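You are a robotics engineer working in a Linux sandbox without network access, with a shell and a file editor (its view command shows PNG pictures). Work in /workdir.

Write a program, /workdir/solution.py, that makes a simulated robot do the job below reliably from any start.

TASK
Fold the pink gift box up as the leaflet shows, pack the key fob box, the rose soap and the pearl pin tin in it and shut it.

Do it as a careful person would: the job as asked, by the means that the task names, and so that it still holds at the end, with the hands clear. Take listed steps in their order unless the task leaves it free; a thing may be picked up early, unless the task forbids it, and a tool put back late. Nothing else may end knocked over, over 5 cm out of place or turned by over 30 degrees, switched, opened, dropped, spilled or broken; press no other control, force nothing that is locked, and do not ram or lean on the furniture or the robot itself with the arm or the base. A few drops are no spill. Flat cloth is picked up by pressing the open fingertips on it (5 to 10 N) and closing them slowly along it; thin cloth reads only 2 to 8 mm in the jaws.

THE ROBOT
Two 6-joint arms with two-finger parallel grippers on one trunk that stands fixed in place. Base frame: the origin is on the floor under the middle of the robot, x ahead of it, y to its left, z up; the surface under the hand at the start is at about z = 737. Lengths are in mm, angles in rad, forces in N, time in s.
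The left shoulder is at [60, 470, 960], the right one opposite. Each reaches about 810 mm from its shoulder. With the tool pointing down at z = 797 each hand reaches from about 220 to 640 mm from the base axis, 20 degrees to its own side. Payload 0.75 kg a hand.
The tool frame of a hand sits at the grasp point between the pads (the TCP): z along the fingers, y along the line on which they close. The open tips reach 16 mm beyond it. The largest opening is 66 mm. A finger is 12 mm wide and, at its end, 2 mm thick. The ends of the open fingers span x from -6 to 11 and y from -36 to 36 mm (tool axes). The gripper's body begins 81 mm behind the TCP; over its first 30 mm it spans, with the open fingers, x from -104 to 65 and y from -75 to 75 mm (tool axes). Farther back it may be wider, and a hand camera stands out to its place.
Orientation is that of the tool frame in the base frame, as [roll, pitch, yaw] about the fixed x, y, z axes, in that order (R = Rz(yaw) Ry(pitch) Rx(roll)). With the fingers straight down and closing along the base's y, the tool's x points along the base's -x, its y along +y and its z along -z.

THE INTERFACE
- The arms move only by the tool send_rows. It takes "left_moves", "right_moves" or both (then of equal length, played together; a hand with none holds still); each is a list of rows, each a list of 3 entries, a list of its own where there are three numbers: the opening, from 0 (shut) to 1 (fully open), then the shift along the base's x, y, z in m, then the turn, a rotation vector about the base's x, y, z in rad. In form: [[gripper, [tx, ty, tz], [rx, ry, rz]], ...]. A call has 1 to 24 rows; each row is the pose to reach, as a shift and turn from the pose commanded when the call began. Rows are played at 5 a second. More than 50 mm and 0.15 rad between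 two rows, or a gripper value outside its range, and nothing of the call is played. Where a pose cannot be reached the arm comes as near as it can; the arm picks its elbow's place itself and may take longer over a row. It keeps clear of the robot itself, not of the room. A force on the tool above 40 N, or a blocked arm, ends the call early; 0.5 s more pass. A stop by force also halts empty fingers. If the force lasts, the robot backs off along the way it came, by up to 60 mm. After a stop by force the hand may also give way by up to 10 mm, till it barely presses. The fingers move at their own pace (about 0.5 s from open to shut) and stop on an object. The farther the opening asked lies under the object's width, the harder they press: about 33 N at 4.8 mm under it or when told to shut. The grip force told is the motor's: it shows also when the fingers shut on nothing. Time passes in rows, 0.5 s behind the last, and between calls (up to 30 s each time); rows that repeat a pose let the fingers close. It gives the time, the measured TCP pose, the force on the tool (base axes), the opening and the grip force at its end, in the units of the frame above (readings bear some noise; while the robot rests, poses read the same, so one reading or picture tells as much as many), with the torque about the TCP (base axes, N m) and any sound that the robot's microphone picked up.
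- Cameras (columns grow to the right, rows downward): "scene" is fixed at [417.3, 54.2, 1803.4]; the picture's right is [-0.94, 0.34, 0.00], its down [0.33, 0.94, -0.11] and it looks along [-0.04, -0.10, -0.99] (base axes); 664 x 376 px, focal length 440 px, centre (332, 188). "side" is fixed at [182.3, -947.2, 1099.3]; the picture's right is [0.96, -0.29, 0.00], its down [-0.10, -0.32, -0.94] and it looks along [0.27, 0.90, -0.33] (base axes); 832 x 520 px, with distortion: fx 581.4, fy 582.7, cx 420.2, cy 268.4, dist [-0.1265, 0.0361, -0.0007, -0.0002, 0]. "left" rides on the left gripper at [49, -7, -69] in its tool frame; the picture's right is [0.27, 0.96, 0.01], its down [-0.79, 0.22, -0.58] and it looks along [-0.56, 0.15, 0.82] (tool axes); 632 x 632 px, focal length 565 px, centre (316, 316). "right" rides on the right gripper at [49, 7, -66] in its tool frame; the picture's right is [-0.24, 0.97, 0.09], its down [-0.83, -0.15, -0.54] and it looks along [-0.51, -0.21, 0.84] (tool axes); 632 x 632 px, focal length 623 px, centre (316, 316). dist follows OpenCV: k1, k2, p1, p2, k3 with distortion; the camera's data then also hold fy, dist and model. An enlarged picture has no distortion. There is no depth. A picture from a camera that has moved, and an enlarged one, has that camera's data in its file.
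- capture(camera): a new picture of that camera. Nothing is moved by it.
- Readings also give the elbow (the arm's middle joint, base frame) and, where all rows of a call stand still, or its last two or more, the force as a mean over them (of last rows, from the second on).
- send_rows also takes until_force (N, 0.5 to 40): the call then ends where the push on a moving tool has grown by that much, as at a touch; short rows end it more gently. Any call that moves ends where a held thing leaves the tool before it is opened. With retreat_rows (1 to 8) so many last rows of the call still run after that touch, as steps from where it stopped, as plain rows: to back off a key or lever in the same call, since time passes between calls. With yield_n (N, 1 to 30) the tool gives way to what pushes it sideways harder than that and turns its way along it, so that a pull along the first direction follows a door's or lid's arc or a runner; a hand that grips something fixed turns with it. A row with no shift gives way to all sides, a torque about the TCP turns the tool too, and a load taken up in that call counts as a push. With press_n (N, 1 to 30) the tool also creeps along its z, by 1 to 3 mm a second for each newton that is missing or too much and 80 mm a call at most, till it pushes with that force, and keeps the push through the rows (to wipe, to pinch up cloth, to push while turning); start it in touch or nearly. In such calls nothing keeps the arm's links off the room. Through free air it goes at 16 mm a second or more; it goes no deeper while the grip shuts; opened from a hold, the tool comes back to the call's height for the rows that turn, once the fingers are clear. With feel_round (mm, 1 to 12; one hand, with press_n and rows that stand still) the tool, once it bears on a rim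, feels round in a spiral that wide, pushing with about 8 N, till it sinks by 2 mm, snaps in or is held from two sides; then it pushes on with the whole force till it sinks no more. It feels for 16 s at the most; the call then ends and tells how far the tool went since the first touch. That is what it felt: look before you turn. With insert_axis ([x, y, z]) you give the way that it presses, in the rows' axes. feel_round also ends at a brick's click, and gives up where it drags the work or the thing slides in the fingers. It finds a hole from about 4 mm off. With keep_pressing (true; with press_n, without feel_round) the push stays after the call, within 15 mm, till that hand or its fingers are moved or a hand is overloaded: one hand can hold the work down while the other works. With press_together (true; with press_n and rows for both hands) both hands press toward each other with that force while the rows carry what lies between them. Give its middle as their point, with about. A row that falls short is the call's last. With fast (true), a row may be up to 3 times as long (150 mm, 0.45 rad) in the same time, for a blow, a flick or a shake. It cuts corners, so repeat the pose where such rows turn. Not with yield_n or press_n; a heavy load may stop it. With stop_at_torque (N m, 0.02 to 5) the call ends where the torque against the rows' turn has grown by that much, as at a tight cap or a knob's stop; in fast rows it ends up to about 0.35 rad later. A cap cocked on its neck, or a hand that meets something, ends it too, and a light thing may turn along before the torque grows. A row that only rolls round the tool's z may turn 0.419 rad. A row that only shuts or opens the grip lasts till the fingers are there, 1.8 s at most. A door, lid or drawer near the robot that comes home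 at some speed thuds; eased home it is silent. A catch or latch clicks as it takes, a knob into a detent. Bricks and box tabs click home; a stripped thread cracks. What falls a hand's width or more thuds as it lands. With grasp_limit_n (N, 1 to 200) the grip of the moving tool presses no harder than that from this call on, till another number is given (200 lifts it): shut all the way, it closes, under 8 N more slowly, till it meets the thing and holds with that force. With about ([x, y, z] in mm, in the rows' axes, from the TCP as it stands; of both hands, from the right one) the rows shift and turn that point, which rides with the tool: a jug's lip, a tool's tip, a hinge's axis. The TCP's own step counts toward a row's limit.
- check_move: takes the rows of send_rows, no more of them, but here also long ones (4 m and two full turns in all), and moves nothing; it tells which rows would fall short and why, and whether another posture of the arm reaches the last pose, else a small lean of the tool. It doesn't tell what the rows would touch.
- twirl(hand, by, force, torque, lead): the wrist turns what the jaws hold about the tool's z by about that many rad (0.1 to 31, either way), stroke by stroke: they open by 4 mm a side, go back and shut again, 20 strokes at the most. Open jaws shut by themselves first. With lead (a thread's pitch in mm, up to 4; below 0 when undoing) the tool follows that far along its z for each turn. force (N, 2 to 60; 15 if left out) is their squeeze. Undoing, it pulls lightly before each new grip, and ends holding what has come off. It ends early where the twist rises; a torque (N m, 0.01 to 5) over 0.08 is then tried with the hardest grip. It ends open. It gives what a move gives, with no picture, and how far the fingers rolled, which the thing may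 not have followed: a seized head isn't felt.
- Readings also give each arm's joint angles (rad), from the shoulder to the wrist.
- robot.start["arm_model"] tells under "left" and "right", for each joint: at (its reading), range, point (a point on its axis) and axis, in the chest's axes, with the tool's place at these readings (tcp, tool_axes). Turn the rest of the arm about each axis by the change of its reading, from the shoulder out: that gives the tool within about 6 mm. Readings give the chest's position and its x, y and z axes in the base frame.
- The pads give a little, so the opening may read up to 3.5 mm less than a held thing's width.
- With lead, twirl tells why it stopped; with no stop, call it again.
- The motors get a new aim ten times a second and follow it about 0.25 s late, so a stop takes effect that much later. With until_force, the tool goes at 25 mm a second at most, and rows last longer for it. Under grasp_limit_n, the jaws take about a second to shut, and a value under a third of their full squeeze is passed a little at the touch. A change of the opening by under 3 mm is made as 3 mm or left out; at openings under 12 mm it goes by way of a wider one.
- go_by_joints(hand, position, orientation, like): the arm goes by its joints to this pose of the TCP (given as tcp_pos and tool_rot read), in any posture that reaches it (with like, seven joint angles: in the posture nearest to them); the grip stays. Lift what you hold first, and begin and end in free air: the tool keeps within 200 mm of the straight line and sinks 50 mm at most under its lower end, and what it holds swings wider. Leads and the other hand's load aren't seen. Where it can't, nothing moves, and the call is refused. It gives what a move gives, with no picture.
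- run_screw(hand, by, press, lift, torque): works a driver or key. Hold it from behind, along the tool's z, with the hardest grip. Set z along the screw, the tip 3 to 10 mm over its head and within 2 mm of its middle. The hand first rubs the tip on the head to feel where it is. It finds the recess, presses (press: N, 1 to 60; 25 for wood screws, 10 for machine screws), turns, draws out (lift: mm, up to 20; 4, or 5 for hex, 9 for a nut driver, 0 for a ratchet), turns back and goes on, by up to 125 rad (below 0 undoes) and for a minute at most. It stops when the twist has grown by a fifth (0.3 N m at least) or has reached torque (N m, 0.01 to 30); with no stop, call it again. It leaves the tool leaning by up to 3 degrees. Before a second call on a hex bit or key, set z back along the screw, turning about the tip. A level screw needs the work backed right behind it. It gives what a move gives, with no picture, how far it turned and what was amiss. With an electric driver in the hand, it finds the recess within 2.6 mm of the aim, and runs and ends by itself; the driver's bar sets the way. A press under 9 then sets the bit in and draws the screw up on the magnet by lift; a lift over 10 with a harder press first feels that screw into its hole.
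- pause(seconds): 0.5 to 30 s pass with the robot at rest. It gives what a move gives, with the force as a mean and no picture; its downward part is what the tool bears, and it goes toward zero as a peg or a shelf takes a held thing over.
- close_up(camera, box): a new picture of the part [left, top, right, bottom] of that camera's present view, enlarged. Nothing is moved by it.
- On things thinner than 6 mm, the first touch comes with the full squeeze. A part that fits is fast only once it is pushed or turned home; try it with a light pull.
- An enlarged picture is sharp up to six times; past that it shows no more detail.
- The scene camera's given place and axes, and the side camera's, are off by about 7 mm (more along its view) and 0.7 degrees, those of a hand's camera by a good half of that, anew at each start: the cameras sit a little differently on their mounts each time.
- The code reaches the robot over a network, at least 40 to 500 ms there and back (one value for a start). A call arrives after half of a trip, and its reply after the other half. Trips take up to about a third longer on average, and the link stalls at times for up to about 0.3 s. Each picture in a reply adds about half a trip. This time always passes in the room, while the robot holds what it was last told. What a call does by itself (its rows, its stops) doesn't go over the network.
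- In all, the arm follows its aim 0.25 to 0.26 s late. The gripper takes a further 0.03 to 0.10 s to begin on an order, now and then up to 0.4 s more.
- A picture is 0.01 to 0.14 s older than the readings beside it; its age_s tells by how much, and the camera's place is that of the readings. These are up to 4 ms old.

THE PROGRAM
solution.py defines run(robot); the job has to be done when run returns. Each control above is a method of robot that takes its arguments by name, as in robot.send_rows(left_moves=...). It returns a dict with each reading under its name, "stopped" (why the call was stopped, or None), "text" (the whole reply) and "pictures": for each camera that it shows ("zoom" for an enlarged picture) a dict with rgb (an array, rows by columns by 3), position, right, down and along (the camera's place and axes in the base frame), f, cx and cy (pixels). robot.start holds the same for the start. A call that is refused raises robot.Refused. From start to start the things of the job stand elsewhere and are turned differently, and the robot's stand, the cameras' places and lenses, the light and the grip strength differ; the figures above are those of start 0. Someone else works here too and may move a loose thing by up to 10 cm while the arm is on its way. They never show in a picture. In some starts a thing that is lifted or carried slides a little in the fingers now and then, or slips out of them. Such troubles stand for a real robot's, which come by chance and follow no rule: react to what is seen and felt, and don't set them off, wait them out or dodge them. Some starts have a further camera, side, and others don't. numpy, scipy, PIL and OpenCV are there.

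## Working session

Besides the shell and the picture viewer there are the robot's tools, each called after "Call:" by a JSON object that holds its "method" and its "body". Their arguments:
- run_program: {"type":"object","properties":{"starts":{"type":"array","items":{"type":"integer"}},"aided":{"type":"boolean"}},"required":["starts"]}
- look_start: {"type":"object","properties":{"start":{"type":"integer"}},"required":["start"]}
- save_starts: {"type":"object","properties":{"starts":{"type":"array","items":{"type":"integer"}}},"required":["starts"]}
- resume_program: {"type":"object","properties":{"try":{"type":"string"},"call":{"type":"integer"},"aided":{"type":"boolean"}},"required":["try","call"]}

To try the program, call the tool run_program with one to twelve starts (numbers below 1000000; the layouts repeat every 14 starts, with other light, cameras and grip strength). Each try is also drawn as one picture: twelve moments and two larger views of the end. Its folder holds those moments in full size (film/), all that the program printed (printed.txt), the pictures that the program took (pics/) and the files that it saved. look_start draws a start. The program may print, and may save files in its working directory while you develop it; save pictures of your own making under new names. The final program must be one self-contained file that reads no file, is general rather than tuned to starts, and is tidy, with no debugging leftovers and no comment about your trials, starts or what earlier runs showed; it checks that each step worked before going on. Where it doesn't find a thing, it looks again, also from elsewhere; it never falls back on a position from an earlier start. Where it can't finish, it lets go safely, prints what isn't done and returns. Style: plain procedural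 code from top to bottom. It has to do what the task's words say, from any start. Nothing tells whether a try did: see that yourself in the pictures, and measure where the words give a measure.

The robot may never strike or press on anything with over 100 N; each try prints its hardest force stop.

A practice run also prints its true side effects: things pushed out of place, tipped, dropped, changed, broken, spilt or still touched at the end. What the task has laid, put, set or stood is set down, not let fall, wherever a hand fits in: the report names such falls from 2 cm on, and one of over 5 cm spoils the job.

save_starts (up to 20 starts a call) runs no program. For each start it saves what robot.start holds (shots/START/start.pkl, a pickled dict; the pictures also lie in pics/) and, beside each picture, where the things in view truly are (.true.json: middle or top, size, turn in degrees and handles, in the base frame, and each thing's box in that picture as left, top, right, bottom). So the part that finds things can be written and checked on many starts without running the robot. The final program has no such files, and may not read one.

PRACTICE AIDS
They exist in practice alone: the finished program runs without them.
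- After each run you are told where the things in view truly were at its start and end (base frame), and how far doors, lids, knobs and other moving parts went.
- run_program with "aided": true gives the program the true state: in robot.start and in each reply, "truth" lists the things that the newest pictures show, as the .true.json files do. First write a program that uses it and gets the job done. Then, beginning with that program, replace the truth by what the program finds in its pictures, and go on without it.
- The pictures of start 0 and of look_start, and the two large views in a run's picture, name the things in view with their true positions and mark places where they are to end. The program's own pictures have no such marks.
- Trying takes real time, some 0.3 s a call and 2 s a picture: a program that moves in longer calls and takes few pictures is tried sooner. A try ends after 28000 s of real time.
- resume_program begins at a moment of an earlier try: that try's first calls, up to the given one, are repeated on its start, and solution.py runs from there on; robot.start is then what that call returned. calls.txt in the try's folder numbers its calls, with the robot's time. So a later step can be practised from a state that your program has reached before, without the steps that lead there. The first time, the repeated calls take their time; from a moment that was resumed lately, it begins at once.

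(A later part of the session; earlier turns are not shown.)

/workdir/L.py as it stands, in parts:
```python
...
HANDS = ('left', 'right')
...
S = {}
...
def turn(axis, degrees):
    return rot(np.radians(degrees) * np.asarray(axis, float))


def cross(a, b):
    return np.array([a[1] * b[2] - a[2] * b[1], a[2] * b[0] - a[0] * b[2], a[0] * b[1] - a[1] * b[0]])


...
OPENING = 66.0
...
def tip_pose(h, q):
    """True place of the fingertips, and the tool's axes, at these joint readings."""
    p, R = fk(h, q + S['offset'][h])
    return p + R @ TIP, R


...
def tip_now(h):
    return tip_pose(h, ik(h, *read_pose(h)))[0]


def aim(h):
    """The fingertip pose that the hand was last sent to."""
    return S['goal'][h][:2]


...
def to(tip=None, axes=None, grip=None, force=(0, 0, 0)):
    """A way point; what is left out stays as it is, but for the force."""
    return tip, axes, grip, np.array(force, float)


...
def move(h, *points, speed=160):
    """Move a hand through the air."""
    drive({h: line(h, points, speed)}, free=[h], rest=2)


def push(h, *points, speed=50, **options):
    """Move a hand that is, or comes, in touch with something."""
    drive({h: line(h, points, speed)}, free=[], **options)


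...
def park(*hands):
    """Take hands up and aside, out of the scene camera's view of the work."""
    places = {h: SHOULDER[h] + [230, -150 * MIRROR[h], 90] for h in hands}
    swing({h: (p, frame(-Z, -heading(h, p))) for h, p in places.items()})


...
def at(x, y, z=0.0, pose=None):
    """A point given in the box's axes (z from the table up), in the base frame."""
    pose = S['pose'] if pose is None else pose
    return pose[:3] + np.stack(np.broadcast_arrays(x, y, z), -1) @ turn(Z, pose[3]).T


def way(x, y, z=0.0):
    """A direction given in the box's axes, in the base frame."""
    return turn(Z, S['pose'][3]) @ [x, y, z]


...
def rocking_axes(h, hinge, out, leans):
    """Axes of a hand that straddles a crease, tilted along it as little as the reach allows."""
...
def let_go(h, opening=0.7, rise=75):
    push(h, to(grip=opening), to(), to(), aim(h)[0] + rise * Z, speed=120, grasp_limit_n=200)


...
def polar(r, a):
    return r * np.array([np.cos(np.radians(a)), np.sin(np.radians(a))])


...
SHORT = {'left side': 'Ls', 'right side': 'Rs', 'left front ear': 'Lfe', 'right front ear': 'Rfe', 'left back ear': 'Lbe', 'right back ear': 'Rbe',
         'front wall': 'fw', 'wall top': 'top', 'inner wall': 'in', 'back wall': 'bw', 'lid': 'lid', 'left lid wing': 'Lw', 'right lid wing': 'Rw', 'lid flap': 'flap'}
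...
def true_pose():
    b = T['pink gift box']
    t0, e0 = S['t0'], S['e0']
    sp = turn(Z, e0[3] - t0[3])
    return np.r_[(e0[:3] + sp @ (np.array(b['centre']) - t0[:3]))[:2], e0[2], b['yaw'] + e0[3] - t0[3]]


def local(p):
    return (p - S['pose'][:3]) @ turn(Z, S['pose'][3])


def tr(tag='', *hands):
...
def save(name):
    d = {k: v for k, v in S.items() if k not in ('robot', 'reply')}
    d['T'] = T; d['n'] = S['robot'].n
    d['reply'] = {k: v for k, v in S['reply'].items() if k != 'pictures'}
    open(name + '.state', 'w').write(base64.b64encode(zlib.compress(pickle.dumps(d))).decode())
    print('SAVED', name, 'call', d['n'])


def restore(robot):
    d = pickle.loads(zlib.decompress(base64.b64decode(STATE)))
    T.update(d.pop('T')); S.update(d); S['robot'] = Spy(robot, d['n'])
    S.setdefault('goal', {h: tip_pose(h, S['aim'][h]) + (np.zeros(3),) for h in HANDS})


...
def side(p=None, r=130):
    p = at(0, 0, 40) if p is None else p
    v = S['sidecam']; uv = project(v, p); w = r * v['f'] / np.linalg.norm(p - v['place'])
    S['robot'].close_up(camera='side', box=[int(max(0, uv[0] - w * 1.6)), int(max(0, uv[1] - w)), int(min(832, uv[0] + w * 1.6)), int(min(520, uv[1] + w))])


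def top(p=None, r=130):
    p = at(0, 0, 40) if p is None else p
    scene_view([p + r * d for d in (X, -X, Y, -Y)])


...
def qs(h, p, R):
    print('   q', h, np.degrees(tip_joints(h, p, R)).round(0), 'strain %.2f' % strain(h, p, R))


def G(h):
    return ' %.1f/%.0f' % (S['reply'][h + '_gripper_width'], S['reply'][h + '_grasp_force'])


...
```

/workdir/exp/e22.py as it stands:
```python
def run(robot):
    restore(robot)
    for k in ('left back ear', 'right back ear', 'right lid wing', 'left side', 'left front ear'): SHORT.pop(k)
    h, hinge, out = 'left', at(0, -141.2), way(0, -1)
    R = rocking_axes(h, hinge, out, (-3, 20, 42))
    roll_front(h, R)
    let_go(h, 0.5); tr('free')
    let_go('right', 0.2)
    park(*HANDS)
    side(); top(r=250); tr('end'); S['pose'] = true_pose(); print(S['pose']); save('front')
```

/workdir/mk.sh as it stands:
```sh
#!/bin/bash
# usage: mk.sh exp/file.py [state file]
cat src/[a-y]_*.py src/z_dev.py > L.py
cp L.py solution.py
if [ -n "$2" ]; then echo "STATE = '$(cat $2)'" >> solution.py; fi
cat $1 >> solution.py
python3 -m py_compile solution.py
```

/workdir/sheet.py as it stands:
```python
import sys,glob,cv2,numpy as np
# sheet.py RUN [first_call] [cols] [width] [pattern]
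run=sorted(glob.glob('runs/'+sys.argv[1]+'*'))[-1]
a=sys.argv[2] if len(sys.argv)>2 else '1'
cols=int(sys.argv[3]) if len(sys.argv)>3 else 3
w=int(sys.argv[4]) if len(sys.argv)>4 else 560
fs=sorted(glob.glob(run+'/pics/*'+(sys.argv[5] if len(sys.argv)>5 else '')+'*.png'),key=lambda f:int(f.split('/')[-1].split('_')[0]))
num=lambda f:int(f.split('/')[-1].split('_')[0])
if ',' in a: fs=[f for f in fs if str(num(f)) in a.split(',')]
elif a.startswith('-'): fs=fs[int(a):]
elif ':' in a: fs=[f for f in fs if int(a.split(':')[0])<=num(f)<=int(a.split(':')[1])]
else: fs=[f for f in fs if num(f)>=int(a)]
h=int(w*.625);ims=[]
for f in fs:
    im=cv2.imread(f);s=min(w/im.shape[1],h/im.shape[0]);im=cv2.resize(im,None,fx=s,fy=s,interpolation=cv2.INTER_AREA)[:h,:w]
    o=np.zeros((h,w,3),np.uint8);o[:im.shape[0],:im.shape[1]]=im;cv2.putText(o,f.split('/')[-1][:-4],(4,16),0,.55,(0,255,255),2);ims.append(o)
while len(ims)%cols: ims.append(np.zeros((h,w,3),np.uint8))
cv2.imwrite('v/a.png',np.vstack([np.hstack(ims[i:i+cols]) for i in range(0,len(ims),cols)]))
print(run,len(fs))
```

View /workdir/v/a.png

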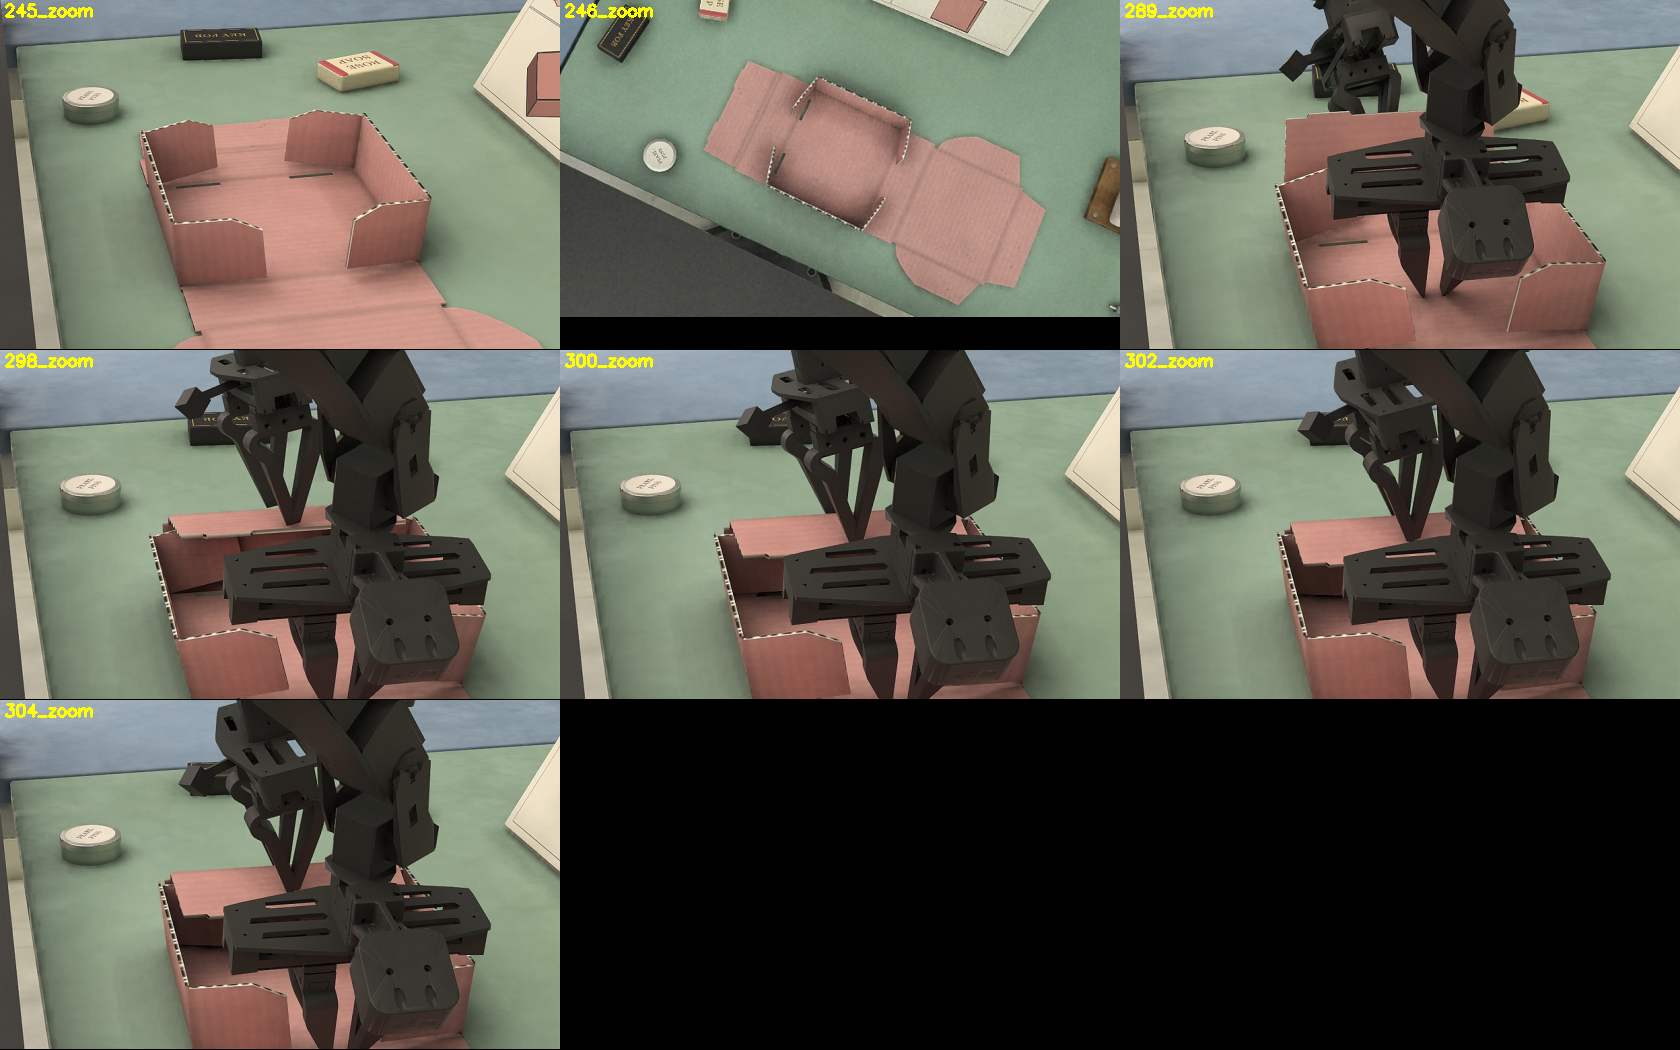

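```bash
cd /workdir && cat > exp/e24.py <<'E'
def run(robot):
    restore(robot)
    for k in ('left back ear', 'right back ear', 'right lid wing'): SHORT.pop(k)
    h, hinge, out = 'left', at(0, -81.6, 30), way(0, -1)
    R = rocking_axes(h, hinge, out, (-35, -15, 5))
    crease = cross(way(0, -1), Z)
    print('tilt', np.degrees(np.arcsin(R[2, 0])).round(), aim(h)[1][:, 0] @ R[:, 0])

    def both(outer, inner, force=0):
        d = np.subtract(inner, outer)
        return to(at(0, *np.add(inner, outer) / 2), turn(crease, -np.degrees(np.arctan2(d[1], d[0]))) @ R, min(1, np.linalg.norm(d) / OPENING), -force * Z)

    def on_wall(wall, r):
        return [-81.6, 1.5] + polar(r, 180 - wall)

    def on_inner(wall, slope, r=40):
        return on_wall(wall, 59) + polar(r, slope) + polar(2, slope + 90)
    push(h, *[both(on_inner(w, 118 - w) - polar(g, 33), on_inner(w, 118 - w)) for w, g in ((40, 1), (55, 15), (70, 35), (87, 50))])
    tr('up' + G(h), h); side(at(0, -100, 40))
    for group in ((((-89, 45), 15, 3), ((-87, 35), 0, 5)), (((-86, 30), -15, 5), ((-85, 25), -30, 5)), (((-85, 22), -45, 4), ((-84, 20), -60, 3)), (((-83, 18), -80, 2),)):
        push(h, *[both(o, on_inner(88, s), f) for o, s, f in group])
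        tr('roll' + G(h), h); side(at(0, -100, 40))
    push(h, both((-80, 17), (-79.9, 17)), rest=4)
    tr('pinch' + G(h), h); side(at(0, -100, 40))
    let_go(h, 0.5); tr('free')
    let_go('right', 0.2)
    park(*HANDS)
    side(); top(r=250); tr('end'); S['pose'] = true_pose(); print(S['pose']); save('front')
E
./mk.sh exp/e24.py runs/044_start4/up.state
```

```text
(no output)
```

Call:
{"method": "resume_program", "body": {"try": "044_start4", "call": 244, "aided": true}}

```text
start 4: the program ran to its end; ended at 578 s after 18 calls; force stops 0; side effects: none; picture: runs/045_start4/film.png
truly, at the start (base frame, mm): pink gift box middle [395.0, -13.0, 735.0], turned -179.0 degrees; key fob box middle [404.0, 385.0, 743.0], turned 174.0 degrees; pink gift box inside top [395.0, -15.0, 737.0], turned -179.0 degrees; rose soap middle [523.0, 276.0, 743.0], turned -164.0 degrees; pearl pin tin middle [251.0, 241.0, 743.0], turned 58.0 degrees; pink gift box right side middle [282.0, -16.0, 735.0], turned to -0.0 degrees (shut 90.0, open 0.0); pink gift box front wall middle [393.0, 95.0, 735.0], turned to -0.0 degrees (shut 90.0, open 0.0); pink gift box right front ear middle [280.0, 92.0, 735.0], turned to -0.0 degrees (shut 90.0, open 0.0); pink gift box wall top middle [392.0, 125.0, 735.0], turned to -0.0 degrees (shut 90.0, open 0.0); pink gift box back wall middle [397.0, -121.0, 735.0], turned to -0.0 degrees (shut 90.0, open 0.0); pink gift box inner wall middle [391.0, 154.0, 735.0], turned to -0.0 degrees (shut 90.0, open 0.0); pink gift box right back ear middle [284.0, -123.0, 735.0], turned to 0.0 degrees (shut 90.0, open 0.0); pink gift box left side middle [508.0, -11.0, 735.0], turned to -0.0 degrees (shut 90.0,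 open 0.0); pink gift box left front ear middle [506.0, 97.0, 735.0], turned to -0.0 degrees (shut 90.0, open 0.0); pink gift box left back ear middle [510.0, -118.0, 735.0], turned to 0.0 degrees (shut 90.0, open 0.0); pink gift box lid middle [399.0, -224.0, 735.0], turned to 0.0 degrees (shut 90.0, open 0.0)
truly, at the end (base frame, mm): pink gift box middle [371.0, -28.0, 735.0], turned 178.0 degrees; key fob box middle [404.0, 385.0, 743.0], turned 174.0 degrees; pink gift box inside top [371.0, -30.0, 737.0], turned 178.0 degrees; rose soap middle [523.0, 276.0, 743.0], turned -164.0 degrees; pearl pin tin middle [251.0, 241.0, 743.0], turned 58.0 degrees; grey plug middle [339.0, -504.0, 740.0], turned 1.0 degrees; pink gift box lid flap middle [363.0, -338.0, 735.0], turned to 0.0 degrees (shut 90.0, open 0.0)
truly, parts that move: pink gift box right side turns from 90 (shut) to 0 (open) degrees: -0 at the start, -0 to 91.9 on the way, 84.1 at the end; pink gift box front wall turns from 90 (shut) to 0 (open) degrees: -0 at the start, -1.8 to 91.6 on the way, 55 at the end; pink gift box right front ear turns from 90 (shut) to 0 (open) degrees: -0 at the start, -0 to 135.1 on the way, 83.5 at the end; pink gift box wall top turns from 90 (shut) to 0 (open) degrees: -0 at the start, -3.7 to 33.1 on the way, 14.5 at the end; pink gift box back wall turns from 90 (shut) to 0 (open) degrees: -0 at the start, -1.4 to 0.2 on the way, -0 at the end; pink gift box inner wall turns from 90 (shut) to 0 (open) degrees: -0 at the start, -0 to 93.1 on the way, 52.7 at the end; pink gift box right back ear turns from 90 (shut) to 0 (open) degrees: 0 at the start, 0 to 78 on the way, 78 at the end; pink gift box left side turns from 90 (shut) to 0 (open) degrees: -0 at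 the start, -0 to 92 on the way, 83.6 at the end
tilt 5.0 0.9661313314619346
[245] up 49.8/0 Ls=75.9 Rs=76.4 Lfe=83.9 Rfe=82.7 fw=58.5 top=23.2 in=80.0 box[0. 0.] 0 t0 | l [ -1.8 -70.7  76.3] e[-1.8  1.7  7.2] F[ 6. -5.  8.]
[247] roll 50.5/0 Ls=80.7 Rs=80.7 Lfe=115.9 Rfe=114.4 fw=79.3 top=23.4 in=79.3 box[0. 0.] 0 t0 | l [ -1.2 -49.   76.8] e[-1.2 16.4 28.1] F[ 6. -3. 25.]
[249] roll 38.2/0 Ls=87.6 Rs=87.3 Lfe=130.4 Rfe=128.7 fw=87.9 top=23.8 in=79.1 box[0. 0.] 0 t0 | l [ -1.3 -43.8  68.8] e[-1.3 22.7 35.2] F[ 6. -1. 27.]
[251] roll 21.2/0 Ls=92.0 Rs=91.6 Lfe=136.9 Rfe=135.1 fw=91.6 top=24.3 in=78.7 box[0. 0.] 0 t0 | l [ -1.2 -46.7  61.7] e[-1.2 26.3 38.3] F[ 5. -0. 28.]
[253] roll 6.0/0 Ls=92.0 Rs=91.8 Lfe=135.8 Rfe=109.6 fw=91.2 top=28.3 in=75.1 box[0. 0.] 0 t0 | l [ -2.2 -51.2  58.2] e[-2.2 27.7 38.5] F[-1.  4. 35.]
[255] pinch 0.0/25 Ls=92.0 Rs=87.4 Lfe=133.9 Rfe=89.9 fw=90.3 top=28.3 in=76.1 box[0. 0.] 0 t0 | l [ -2.7 -54.   56. ] e[-2.7 26.  39. ] F[ 5. -1. 24.]
[257] free Ls=83.7 Rs=84.2 Lfe=83.2 Rfe=83.5 fw=55.0 top=14.5 in=52.6 box[ 2. -3.] 0 t0
[262] end Ls~83.6 Rs~84.1 Lfe~83.1 Rfe~83.5 fw~55.0 top~14.5 in~52.7 box[ 2. -4.] 0 t0
[370.6 -29.8 735.1 537.9]
SAVED front call 262
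```

```bash
cd /workdir && python3 sheet.py 045 -8 4 440
```

```text
runs/045_start4 8
```

View /workdir/v/a.png

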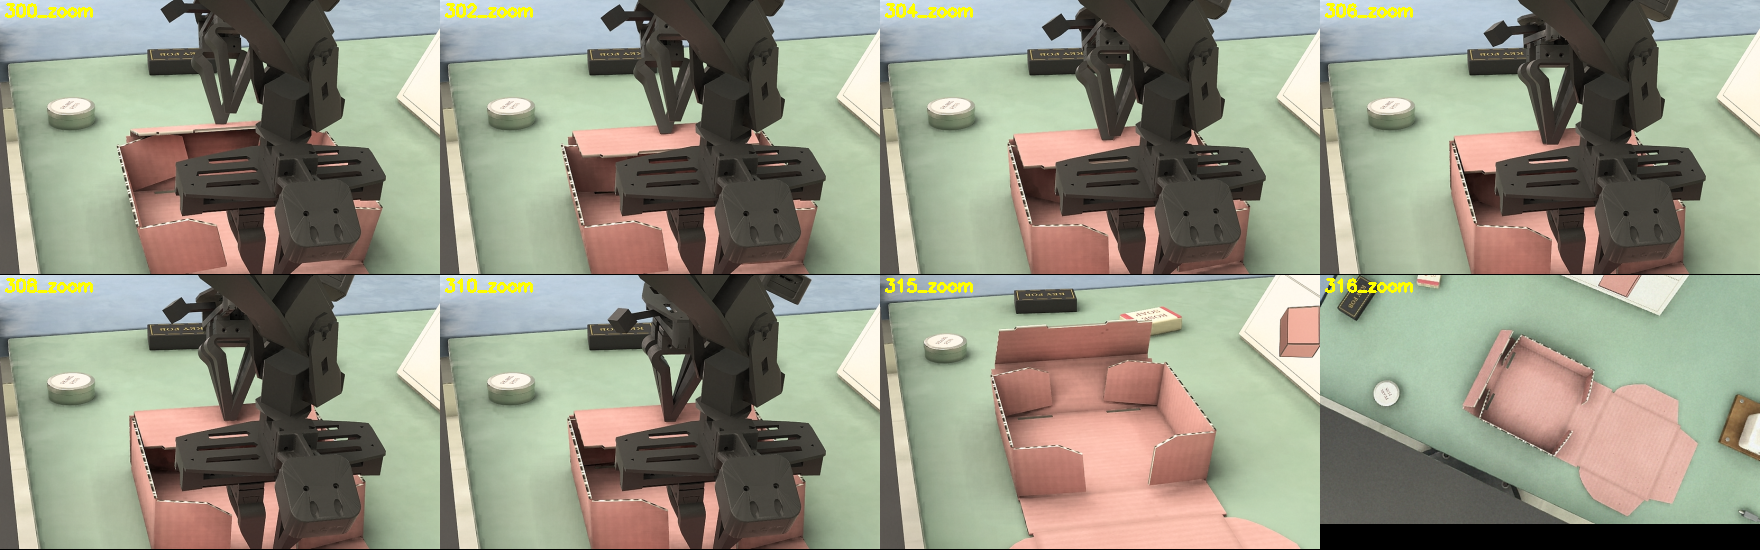

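```bash
cd /workdir && python3 - <<'E'
s=open('exp/e24.py').read()
a=s.index("    push(h, *[both(on_inner(w, 118"); b=s.index("        push(h, *[both(o, on_inner(88")
s=s[:a]+'''    def straddle(o):
        return both(o, o + polar(46, 52))
    for o in ([-175, 60], [-165, 26], on_wall(88, 42)): qs(h, *straddle(np.array(o))[:2])
    move(h, straddle(np.array([-175, 60])), straddle(np.array([-165, 26])))
    push(h, *[straddle(on_wall(w, 42) - polar(2, 90 - w)) for w in (35, 50, 65)])
    tr('half' + G(h), h); side(at(0, -100, 40))
    push(h, *[straddle(on_wall(w, 42) - polar(2, 90 - w)) for w in (78, 92)])
    tr('up' + G(h), h); side(at(0, -100, 40))
    for group in ((((-84, 41), 15, 1), ((-84, 37), 0, 3)), (((-84, 32), -15, 3), ((-84, 27), -30, 3)), (((-84, 22), -45, 3), ((-84, 20), -60, 3)), (((-83, 18), -80, 2),)):
'''+s[b:]
s=s.replace("(-35, -15, 5)","(-52, -25, 5)")
open('exp/e24.py','w').write(s)
E
./mk.sh exp/e24.py runs/044_start4/up.state
```

```text
(no output)
```

Call:
{"method": "resume_program", "body": {"try": "044_start4", "call": 244, "aided": true}}

```text
start 4: the program crashed; ended at 566 s after 12 calls; force stops 1, the hardest at 45 N; side effects: order box front is still touched; order box inner is still touched; order box back is still touched; picture: runs/046_start4/film.png
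truly, at the start (base frame, mm): pink gift box middle [395.0, -13.0, 735.0], turned -179.0 degrees; key fob box middle [404.0, 385.0, 743.0], turned 174.0 degrees; pink gift box inside top [395.0, -15.0, 737.0], turned -179.0 degrees; rose soap middle [523.0, 276.0, 743.0], turned -164.0 degrees; pearl pin tin middle [251.0, 241.0, 743.0], turned 58.0 degrees; pink gift box right side middle [282.0, -16.0, 735.0], turned to -0.0 degrees (shut 90.0, open 0.0); pink gift box front wall middle [393.0, 95.0, 735.0], turned to -0.0 degrees (shut 90.0, open 0.0); pink gift box right front ear middle [280.0, 92.0, 735.0], turned to -0.0 degrees (shut 90.0, open 0.0); pink gift box wall top middle [392.0, 125.0, 735.0], turned to -0.0 degrees (shut 90.0, open 0.0); pink gift box back wall middle [397.0, -121.0, 735.0], turned to -0.0 degrees (shut 90.0, open 0.0); pink gift box inner wall middle [391.0, 154.0, 735.0], turned to -0.0 degrees (shut 90.0, open 0.0); pink gift box right back ear middle [284.0, -123.0, 735.0], turned to 0.0 degrees (shut 90.0, open 0.0); pink gift box left side middle [508.0, -11.0, 735.0], turned to -0.0 degrees (shut 90.0, open 0.0); pink gift box left front ear middle [506.0, 97.0, 735.0], turned to -0.0 degrees (shut 90.0, open 0.0); pink gift box left back ear middle [510.0, -118.0, 735.0], turned to 0.0 degrees (shut 90.0, open 0.0); pink gift box lid middle [399.0, -224.0, 735.0], turned to 0.0 degrees (shut 90.0, open 0.0)
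truly, at the end (base frame, mm): pink gift box middle [374.0, -32.0, 735.0], turned 178.0 degrees; key fob box middle [404.0, 385.0, 743.0], turned 174.0 degrees; pink gift box inside top [373.0, -34.0, 737.0], turned 178.0 degrees; rose soap middle [523.0, 276.0, 743.0], turned -164.0 degrees; pearl pin tin middle [251.0, 241.0, 743.0], turned 58.0 degrees; pink gift box wall top middle [377.0, 48.0, 792.0], turned to 20.3 degrees (shut 90.0, open 0.0); pink gift box back wall middle [369.0, -140.0, 735.0], turned to 0.2 degrees (shut 90.0, open 0.0); pink gift box inner wall middle [376.0, 22.0, 789.0], turned to 83.7 degrees (shut 90.0, open 0.0); pink gift box front wall middle [377.0, 49.0, 762.0], turned to 89.6 degrees (shut 90.0, open 0.0); pink gift box left front ear middle [438.0, 43.0, 766.0], turned to 90.9 degrees (shut 90.0, open 0.0); pink gift box left back ear middle [432.0, -119.0, 766.0], turned to 77.7 degrees (shut 90.0, open 0.0); pink gift box right back ear middle [308.0, -114.0, 766.0], turned to 78.0 degrees (shut 90.0, open 0.0); pink gift box right front ear middle [315.0, 48.0, 766.0], turned to 90.9 degrees (shut 90.0, open 0.0); pink gift box lid middle [365.0, -243.0, 735.0], turned to 0.0 degrees (shut 90.0, open 0.0); pink gift box left side middle [464.0, -36.0, 762.0], turned to 81.1 degrees (shut 90.0, open 0.0); pink gift box right side middle [283.0, -28.0, 762.0], turned to 81.2 degrees (shut 90.0, open 0.0)
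truly, parts that move: pink gift box right side turns from 90 (shut) to 0 (open) degrees: -0 at the start, -0 to 81.2 on the way, 81.2 at the end; pink gift box front wall turns from 90 (shut) to 0 (open) degrees: -0 at the start, -0 to 91.9 on the way, 89.6 at the end; pink gift box right front ear turns from 90 (shut) to 0 (open) degrees: -0 at the start, -0 to 98.4 on the way, 90.9 at the end; pink gift box wall top turns from 90 (shut) to 0 (open) degrees: -0 at the start, -0 to 20.3 on the way, 20.3 at the end; pink gift box back wall turns from 90 (shut) to 0 (open) degrees: -0 at the start, -0 to 0.3 on the way, 0.2 at the end; pink gift box inner wall turns from 90 (shut) to 0 (open) degrees: -0 at the start, -0 to 95.1 on the way, 83.7 at the end; pink gift box right back ear turns from 90 (shut) to 0 (open) degrees: 0 at the start, 0 to 78 on the way, 78 at the end; pink gift box left side turns from 90 (shut) to 0 (open) degrees: -0 at the start, -0 to 81.1 on the way, 81.1 at the end
tilt 0.0 0.982955160724155
   q left [ 28.  30. 116.  83.  46. -48.] strain 0.00
   q left [ 30.  36. 114.  89.  45. -54.] strain 0.00
   q left [ 40.  38. 103.  87.  39. -41.] strain 0.03
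[246] half 45.8/0 Ls=76.3 Rs=76.7 Lfe=83.9 Rfe=84.0 fw=70.9 top=17.9 in=61.6 box[0. 0.] 0 t0 | l [ -1.9 -88.4  56.9] e[-1.9 -1.4  0.1] F[ 0. -2. -3.]
[248] up 46.0/0 Ls=76.3 Rs=76.7 Lfe=88.3 Rfe=88.3 fw=85.4 top=14.1 in=51.1 box[0. 0.] 0 t0 | l [ -3.9 -73.   60.7] e[-3.9 -5.  -0.9] F[ 4. -7.  3.]
[250] roll 47.8/2 Ls=77.6 Rs=77.7 Lfe=98.7 Rfe=98.1 fw=91.8 top=13.6 in=71.8 box[0. 0.] 0 t0 | l [ -4.1 -64.5  51.3] e[-4.1 -0.7  1.6] F[ 2. -3.  6.]
[252] roll 40.0/5 Ls=78.8 Rs=78.6 Lfe=98.9 Rfe=98.3 fw=91.9 top=13.7 in=78.2 box[0. 0.] 0 t0 | l [ -4.9 -63.4  51.8] e[-4.9  2.6 17.2] F[ 11. -16.  23.]
[254] roll 36.5/33 Ls=79.9 Rs=79.7 Lfe=96.2 Rfe=95.7 fw=91.3 top=5.0 in=93.6 box[0. 0.] 0 t0 | l [ -5.2 -64.3  50.5] e[-5.2  8.7 27.1] F[ 13. -16.  30.]
   [256] stops so far: 1, the hardest at 45 N
   [256] stopped in row 2 (left hand): the force on the tool passed its limit at 45 N (the readings are from after the stop); the commanded pose is now the measured one
Traceback (most recent call last):
  File "solution.py", line 863, in run
    push(h, *[both(o, on_inner(88, s), f) for o, s, f in group])
    ~~~~^^^^^^^^^^^^^^^^^^^^^^^^^^^^^^^^^^^^^^^^^^^^^^^^^^^^^^^^
  File "solution.py", line 217, in push
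    drive({h: line(h, points, speed)}, free=[], **options)
    ~~~~~^^^^^^^^^^^^^^^^^^^^^^^^^^^^^^^^^^^^^^^^^^^^^^^^^
  File "solution.py", line 183, in drive
    raise RuntimeError('a move was stopped: %s' % (stopped or 'out of reach'))
RuntimeError: a move was stopped: stopped in row 2 (left hand): the force on the tool passed its limit at 45 N (the readings are from after the stop); the commanded pose is now the measured one
```

```bash
cd /workdir && python3 sheet.py 046 -9 3 480
```

```text
runs/046_start4 5
```

View /workdir/v/a.png

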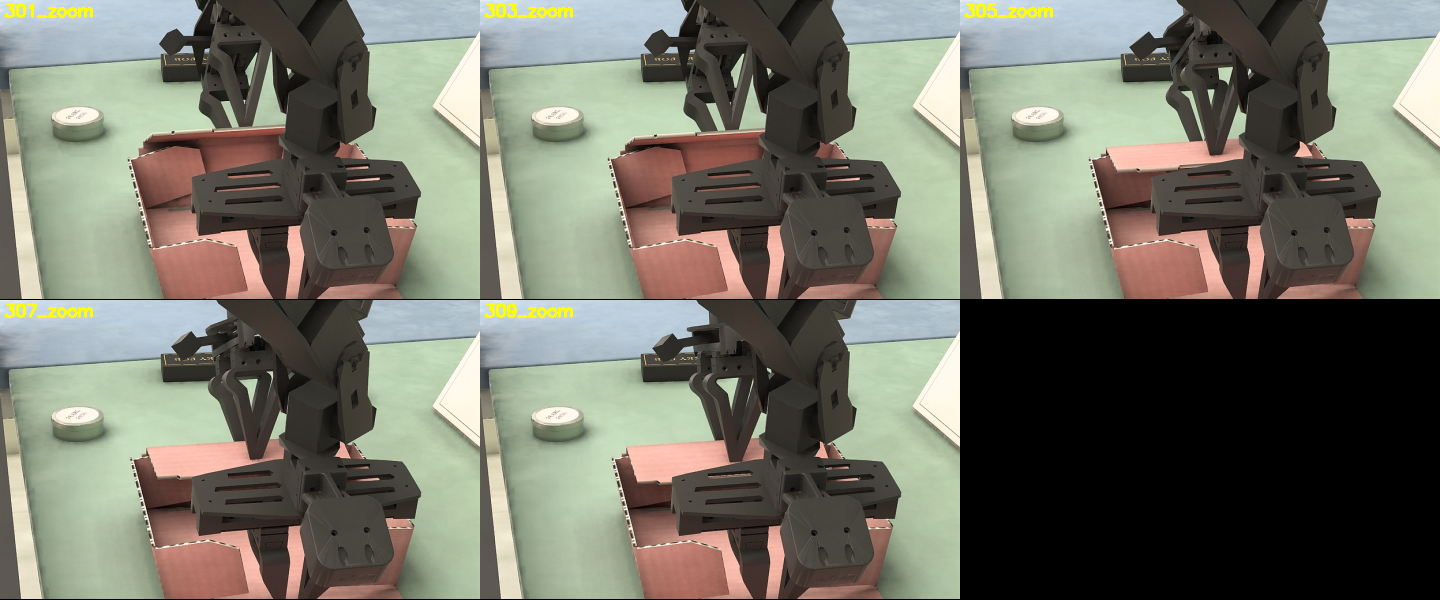

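```bash
cd /workdir && python3 - <<'E'
s=open('exp/e24.py').read()
a=s.index("    for o in ([-175"); b=s.index("    push(h, both((-80, 17)")
s=s[:a]+'''    move(h, straddle(np.array([-175, 60])), straddle(np.array([-165, 26])))
    push(h, *[straddle(on_wall(w, 42) - polar(2, 90 - w)) for w in (35, 50, 65, 78, 89)])
    tr('up' + G(h), h)
    for o, i, f in (((-89, 42), (-51, 70), 0), ((-92, 42), (-50, 60), 2), ((-93, 40), (-51, 52), 3), ((-92, 36), (-53, 44), 3), ((-90, 31), (-56, 36), 3), ((-88, 26), (-60, 29), 3), ((-86, 22), (-66, 23), 2)):
        push(h, both(o, i, f))
        tr('roll' + G(h), h)
        if (tip_now(h) - aim(h)[0])[2] > 15: side(at(0, -100, 40)); return
    side(at(0, -100, 40))
'''+s[b:]
open('exp/e24.py','w').write(s)
E
./mk.sh exp/e24.py runs/044_start4/up.state
```

```text
(no output)
```

Call:
{"method": "resume_program", "body": {"try": "044_start4", "call": 244, "aided": true}}

```text
start 4: the program ran to its end; ended at 564 s after 8 calls; force stops 0; side effects: order box inner is still touched; order box back is still touched; picture: runs/047_start4/film.png
truly, at the start (base frame, mm): pink gift box middle [395.0, -13.0, 735.0], turned -179.0 degrees; key fob box middle [404.0, 385.0, 743.0], turned 174.0 degrees; pink gift box inside top [395.0, -15.0, 737.0], turned -179.0 degrees; rose soap middle [523.0, 276.0, 743.0], turned -164.0 degrees; pearl pin tin middle [251.0, 241.0, 743.0], turned 58.0 degrees; pink gift box right side middle [282.0, -16.0, 735.0], turned to -0.0 degrees (shut 90.0, open 0.0); pink gift box front wall middle [393.0, 95.0, 735.0], turned to -0.0 degrees (shut 90.0, open 0.0); pink gift box right front ear middle [280.0, 92.0, 735.0], turned to -0.0 degrees (shut 90.0, open 0.0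); pink gift box wall top middle [392.0, 125.0, 735.0], turned to -0.0 degrees (shut 90.0, open 0.0); pink gift box back wall middle [397.0, -121.0, 735.0], turned to -0.0 degrees (shut 90.0, open 0.0); pink gift box inner wall middle [391.0, 154.0, 735.0], turned to -0.0 degrees (shut 90.0, open 0.0); pink gift box right back ear middle [284.0, -123.0, 735.0], turned to 0.0 degrees (shut 90.0, open 0.0); pink gift box left side middle [508.0, -11.0, 735.0], turned to -0.0 degrees (shut 90.0, open 0.0); pink gift box left front ear middle [506.0, 97.0, 735.0], turned to -0.0 degrees (shut 90.0, open 0.0); pink gift box left back ear middle [510.0, -118.0, 735.0], turned to 0.0 degrees (shut 90.0, open 0.0); pink gift box lid middle [399.0, -224.0, 735.0], turned to 0.0 degrees (shut 90.0, open 0.0)
truly, at the end (base frame, mm): pink gift box middle [373.0, -32.0, 735.0], turned 178.0 degrees; key fob box middle [404.0, 385.0, 743.0], turned 174.0 degrees; pink gift box inside top [373.0, -33.0, 737.0], turned 178.0 degrees; rose soap middle [523.0, 276.0, 743.0], turned -164.0 degrees; pearl pin tin middle [251.0, 241.0, 743.0], turned 58.0 degrees; pink gift box inner wall middle [375.0, 22.0, 789.0], turned to 90.6 degrees (shut 90.0, open 0.0); pink gift box wall top middle [376.0, 48.0, 792.0], turned to 9.9 degrees (shut 90.0, open 0.0); pink gift box back wall middle [369.0, -140.0, 735.0], turned to -0.0 degrees (shut 90.0, open 0.0); pink gift box front wall middle [376.0, 49.0, 762.0], turned to 91.3 degrees (shut 90.0, open 0.0); pink gift box left back ear middle [432.0, -119.0, 766.0], turned to 77.7 degrees (shut 90.0, open 0.0); pink gift box left front ear middle [438.0, 40.0, 766.0], turned to 97.0 degrees (shut 90.0, open 0.0); pink gift box right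 back ear middle [307.0, -114.0, 766.0], turned to 78.0 degrees (shut 90.0, open 0.0); pink gift box right front ear middle [314.0, 46.0, 766.0], turned to 96.2 degrees (shut 90.0, open 0.0); pink gift box lid middle [365.0, -243.0, 735.0], turned to 0.0 degrees (shut 90.0, open 0.0); pink gift box left side middle [464.0, -35.0, 761.0], turned to 80.6 degrees (shut 90.0, open 0.0); pink gift box right side middle [282.0, -28.0, 761.0], turned to 80.4 degrees (shut 90.0, open 0.0)
truly, parts that move: pink gift box right side turns from 90 (shut) to 0 (open) degrees: -0 at the start, -0 to 80.4 on the way, 80.4 at the end; pink gift box front wall turns from 90 (shut) to 0 (open) degrees: -0 at the start, -0 to 91.7 on the way, 91.3 at the end; pink gift box right front ear turns from 90 (shut) to 0 (open) degrees: -0 at the start, -0 to 97.9 on the way, 96.2 at the end; pink gift box wall top turns from 90 (shut) to 0 (open) degrees: -0 at the start, -0 to 18.1 on the way, 9.9 at the end; pink gift box back wall turns from 90 (shut) to 0 (open) degrees: -0 at the start, -0 to 0.5 on the way, -0 at the end; pink gift box inner wall turns from 90 (shut) to 0 (open) degrees: -0 at the start, -0 to 90.6 on the way, 90.6 at the end; pink gift box right back ear turns from 90 (shut) to 0 (open) degrees: 0 at the start, 0 to 78 on the way, 78 at the end; pink gift box left side turns from 90 (shut) to 0 (open) degrees: -0 at the start, -0 to 80.6 on the way, 80.6 at the end
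tilt 0.0 0.982955160724155
[246] up 46.0/1 Ls=76.3 Rs=76.7 Lfe=87.9 Rfe=87.9 fw=84.0 top=14.4 in=52.1 box[0. 0.] 0 t0 | l [ -3.1 -73.7  61.3] e[-3.1 -3.6 -0.3] F[ 5. -7.  3.]
[247] roll 46.0/0 Ls=76.3 Rs=76.7 Lfe=87.8 Rfe=87.9 fw=83.9 top=18.1 in=64.1 box[0. 0.] 0 t0 | l [ -2.9 -70.9  57.4] e[-2.9 -0.9  1.4] F[-1. -1. -2.]
[248] roll 46.2/2 Ls=76.7 Rs=76.9 Lfe=92.8 Rfe=92.0 fw=87.6 top=13.9 in=72.1 box[0. 0.] 0 t0 | l [ -3.7 -68.   57.5] e[-3.7  3.   6.5] F[ 3. -4.  8.]
[249] roll 44.0/2 Ls=77.7 Rs=77.8 Lfe=95.6 Rfe=94.7 fw=89.6 top=12.2 in=77.9 box[0. 0.] 0 t0 | l [ -3.7 -65.3  56.4] e[-3.7  6.7 10.4] F[ 2. -3. 10.]
[250] roll 41.5/5 Ls=79.0 Rs=79.0 Lfe=98.7 Rfe=97.9 fw=91.7 top=12.7 in=80.6 box[0. 0.] 0 t0 | l [ -3.8 -62.2  54.6] e[-3.8 10.3 14.6] F[ 2. -0. 12.]
[251] roll 38.5/12 Ls=80.2 Rs=80.0 Lfe=97.4 Rfe=96.5 fw=91.4 top=9.9 in=88.8 box[0. 0.] 0 t0 | l [ -3.9 -63.1  53.2] e[-3.9  9.9 19.7] F[ 4. -6. 20.]
```

```bash
cd /workdir && python3 - <<'E'
s=open('exp/e24.py').read()
a=s.index("    for o, i, f in"); b=s.index("    push(h, both((-80, 17)")
s=s[:a]+'''    for o, i in (((-89, 42), (-51, 70)), ((-93, 46), (-50, 65)), ((-95, 48), (-50, 61)), ((-96, 48), (-50, 57)), ((-96, 46), (-51, 53)), ((-95, 43), (-52, 49)), ((-94, 40), (-53, 45)),
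                 ((-92, 36), (-54, 41)), ((-90, 33), (-56, 37)), ((-89, 30), (-58, 33)), ((-88, 27), (-60, 29)), ((-86, 22), (-66, 23))):
        move(h, both(o, i), speed=50)
        q = S['aim'][h]; wind = local(tip_pose(h, q - S['bias'][h])[0]) - local(tip_pose(h, q)[0])
        tr('roll' + G(h) + str(wind.round()), h)
        if wind[2] < -22: side(at(0, -100, 40)); return
    side(at(0, -100, 40))
'''+s[b:]
s=s.replace("'right lid wing')","'right lid wing', 'left side', 'left front ear')")
open('exp/e24.py','w').write(s)
E
./mk.sh exp/e24.py runs/044_start4/up.state
```

```text
(no output)
```

Call:
{"method": "resume_program", "body": {"try": "044_start4", "call": 244, "aided": true}}

```text
start 4: the program ran to its end; ended at 566 s after 9 calls; force stops 0; side effects: order box inner is still touched; order box back is still touched; picture: runs/048_start4/film.png
truly, at the start (base frame, mm): pink gift box middle [395.0, -13.0, 735.0], turned -179.0 degrees; key fob box middle [404.0, 385.0, 743.0], turned 174.0 degrees; pink gift box inside top [395.0, -15.0, 737.0], turned -179.0 degrees; rose soap middle [523.0, 276.0, 743.0], turned -164.0 degrees; pearl pin tin middle [251.0, 241.0, 743.0], turned 58.0 degrees; pink gift box right side middle [282.0, -16.0, 735.0], turned to -0.0 degrees (shut 90.0, open 0.0); pink gift box front wall middle [393.0, 95.0, 735.0], turned to -0.0 degrees (shut 90.0, open 0.0); pink gift box right front ear middle [280.0, 92.0, 735.0], turned to -0.0 degrees (shut 90.0, open 0.0); pink gift box wall top middle [392.0, 125.0, 735.0], turned to -0.0 degrees (shut 90.0, open 0.0); pink gift box back wall middle [397.0, -121.0, 735.0], turned to -0.0 degrees (shut 90.0, open 0.0); pink gift box inner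 wall middle [391.0, 154.0, 735.0], turned to -0.0 degrees (shut 90.0, open 0.0); pink gift box right back ear middle [284.0, -123.0, 735.0], turned to 0.0 degrees (shut 90.0, open 0.0); pink gift box left side middle [508.0, -11.0, 735.0], turned to -0.0 degrees (shut 90.0, open 0.0); pink gift box left front ear middle [506.0, 97.0, 735.0], turned to -0.0 degrees (shut 90.0, open 0.0); pink gift box left back ear middle [510.0, -118.0, 735.0], turned to 0.0 degrees (shut 90.0, open 0.0); pink gift box lid middle [399.0, -224.0, 735.0], turned to 0.0 degrees (shut 90.0, open 0.0)
truly, at the end (base frame, mm): pink gift box middle [373.0, -32.0, 735.0], turned 178.0 degrees; key fob box middle [404.0, 385.0, 743.0], turned 174.0 degrees; pink gift box inside top [373.0, -33.0, 737.0], turned 178.0 degrees; rose soap middle [523.0, 276.0, 743.0], turned -164.0 degrees; pearl pin tin middle [251.0, 241.0, 743.0], turned 58.0 degrees; pink gift box wall top middle [376.0, 53.0, 791.0], turned to 13.9 degrees (shut 90.0, open 0.0); pink gift box back wall middle [369.0, -140.0, 735.0], turned to -0.0 degrees (shut 90.0, open 0.0); pink gift box inner wall middle [375.0, 27.0, 790.0], turned to 90.9 degrees (shut 90.0, open 0.0); pink gift box front wall middle [376.0, 52.0, 762.0], turned to 86.0 degrees (shut 90.0, open 0.0); pink gift box left back ear middle [432.0, -119.0, 766.0], turned to 77.7 degrees (shut 90.0, open 0.0); pink gift box left front ear middle [438.0, 45.0, 766.0], turned to 89.1 degrees (shut 90.0, open 0.0); pink gift box right back ear middle [307.0, -114.0, 766.0], turned to 78.0 degrees (shut 90.0, open 0.0); pink gift box right front ear middle [314.0, 50.0, 766.0], turned to 88.7 degrees (shut 90.0, open 0.0); pink gift box lid middle [365.0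, -243.0, 735.0], turned to 0.0 degrees (shut 90.0, open 0.0); pink gift box left side middle [464.0, -35.0, 761.0], turned to 80.5 degrees (shut 90.0, open 0.0); pink gift box right side middle [282.0, -28.0, 761.0], turned to 80.4 degrees (shut 90.0, open 0.0)
truly, parts that move: pink gift box right side turns from 90 (shut) to 0 (open) degrees: -0 at the start, -0 to 80.4 on the way, 80.4 at the end; pink gift box front wall turns from 90 (shut) to 0 (open) degrees: -0 at the start, -0 to 86.9 on the way, 86 at the end; pink gift box right front ear turns from 90 (shut) to 0 (open) degrees: -0 at the start, -0 to 90.9 on the way, 88.7 at the end; pink gift box wall top turns from 90 (shut) to 0 (open) degrees: -0 at the start, -0 to 18 on the way, 13.9 at the end; pink gift box back wall turns from 90 (shut) to 0 (open) degrees: -0 at the start, -0 to 0.2 on the way, -0 at the end; pink gift box inner wall turns from 90 (shut) to 0 (open) degrees: -0 at the start, -0 to 90.9 on the way, 90.9 at the end; pink gift box right back ear turns from 90 (shut) to 0 (open) degrees: 0 at the start, 0 to 78 on the way, 78 at the end; pink gift box left side turns from 90 (shut) to 0 (open) degrees: -0 at the start, -0 to 80.5 on the way, 80.5 at the end
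tilt 0.0 0.982955160724155
[246] up 46.0/1 Rs=76.7 Rfe=88.0 fw=84.5 top=14.3 in=51.6 box[0. 0.] 0 t0 | l [ -3.6 -73.6  60.8] e[-3.6 -3.4 -0.8] F[ 5. -7.  3.]
[247] roll 45.8/0[ 2.  1. -3.] Rs=76.7 Rfe=87.9 fw=84.1 top=18.0 in=63.7 box[0. 0.] 0 t0 | l [ -3.  -70.3  57.7] e[-3.  -0.3  1.7] F[ 0. -2. -2.]
[248] roll 46.0/0[ 4. -1. -6.] Rs=76.8 Rfe=89.0 fw=85.2 top=16.5 in=68.5 box[0. 0.] 0 t0 | l [ -3.3 -70.2  59.6] e[-3.3  1.3  4.1] F[ 3. -5.  4.]
[249] roll 46.0/1[  7.  -3. -10.] Rs=77.4 Rfe=88.3 fw=84.9 top=14.7 in=75.8 box[0. 0.] 0 t0 | l [ -3.2 -71.   59.1] e[-3.2  1.5  4.6] F[ 3. -4.  6.]
[250] roll 46.2/2[  9.  -5. -15.] Rs=78.0 Rfe=89.3 fw=85.7 top=14.0 in=80.0 box[0. 0.] 0 t0 | l [ -3.4 -70.6  58.6] e[-3.4  2.4  6.1] F[ 2. -4.  9.]
[251] roll 46.5/2[ 12.  -9. -20.] Rs=78.8 Rfe=90.9 fw=86.9 top=14.0 in=82.8 box[0. 0.] 0 t0 | l [ -3.3 -69.4  56.4] e[-3.3  4.1  6.9] F[-2.  2. 13.]
[252] roll 44.5/3[ 15. -12. -26.] Rs=79.9 Rfe=89.4 fw=86.3 top=13.9 in=88.3 box[0. 0.] 0 t0 | l [ -3.2 -69.6  53.8] e[-3.2  3.9  7.8] F[-4.  2. 16.]
```

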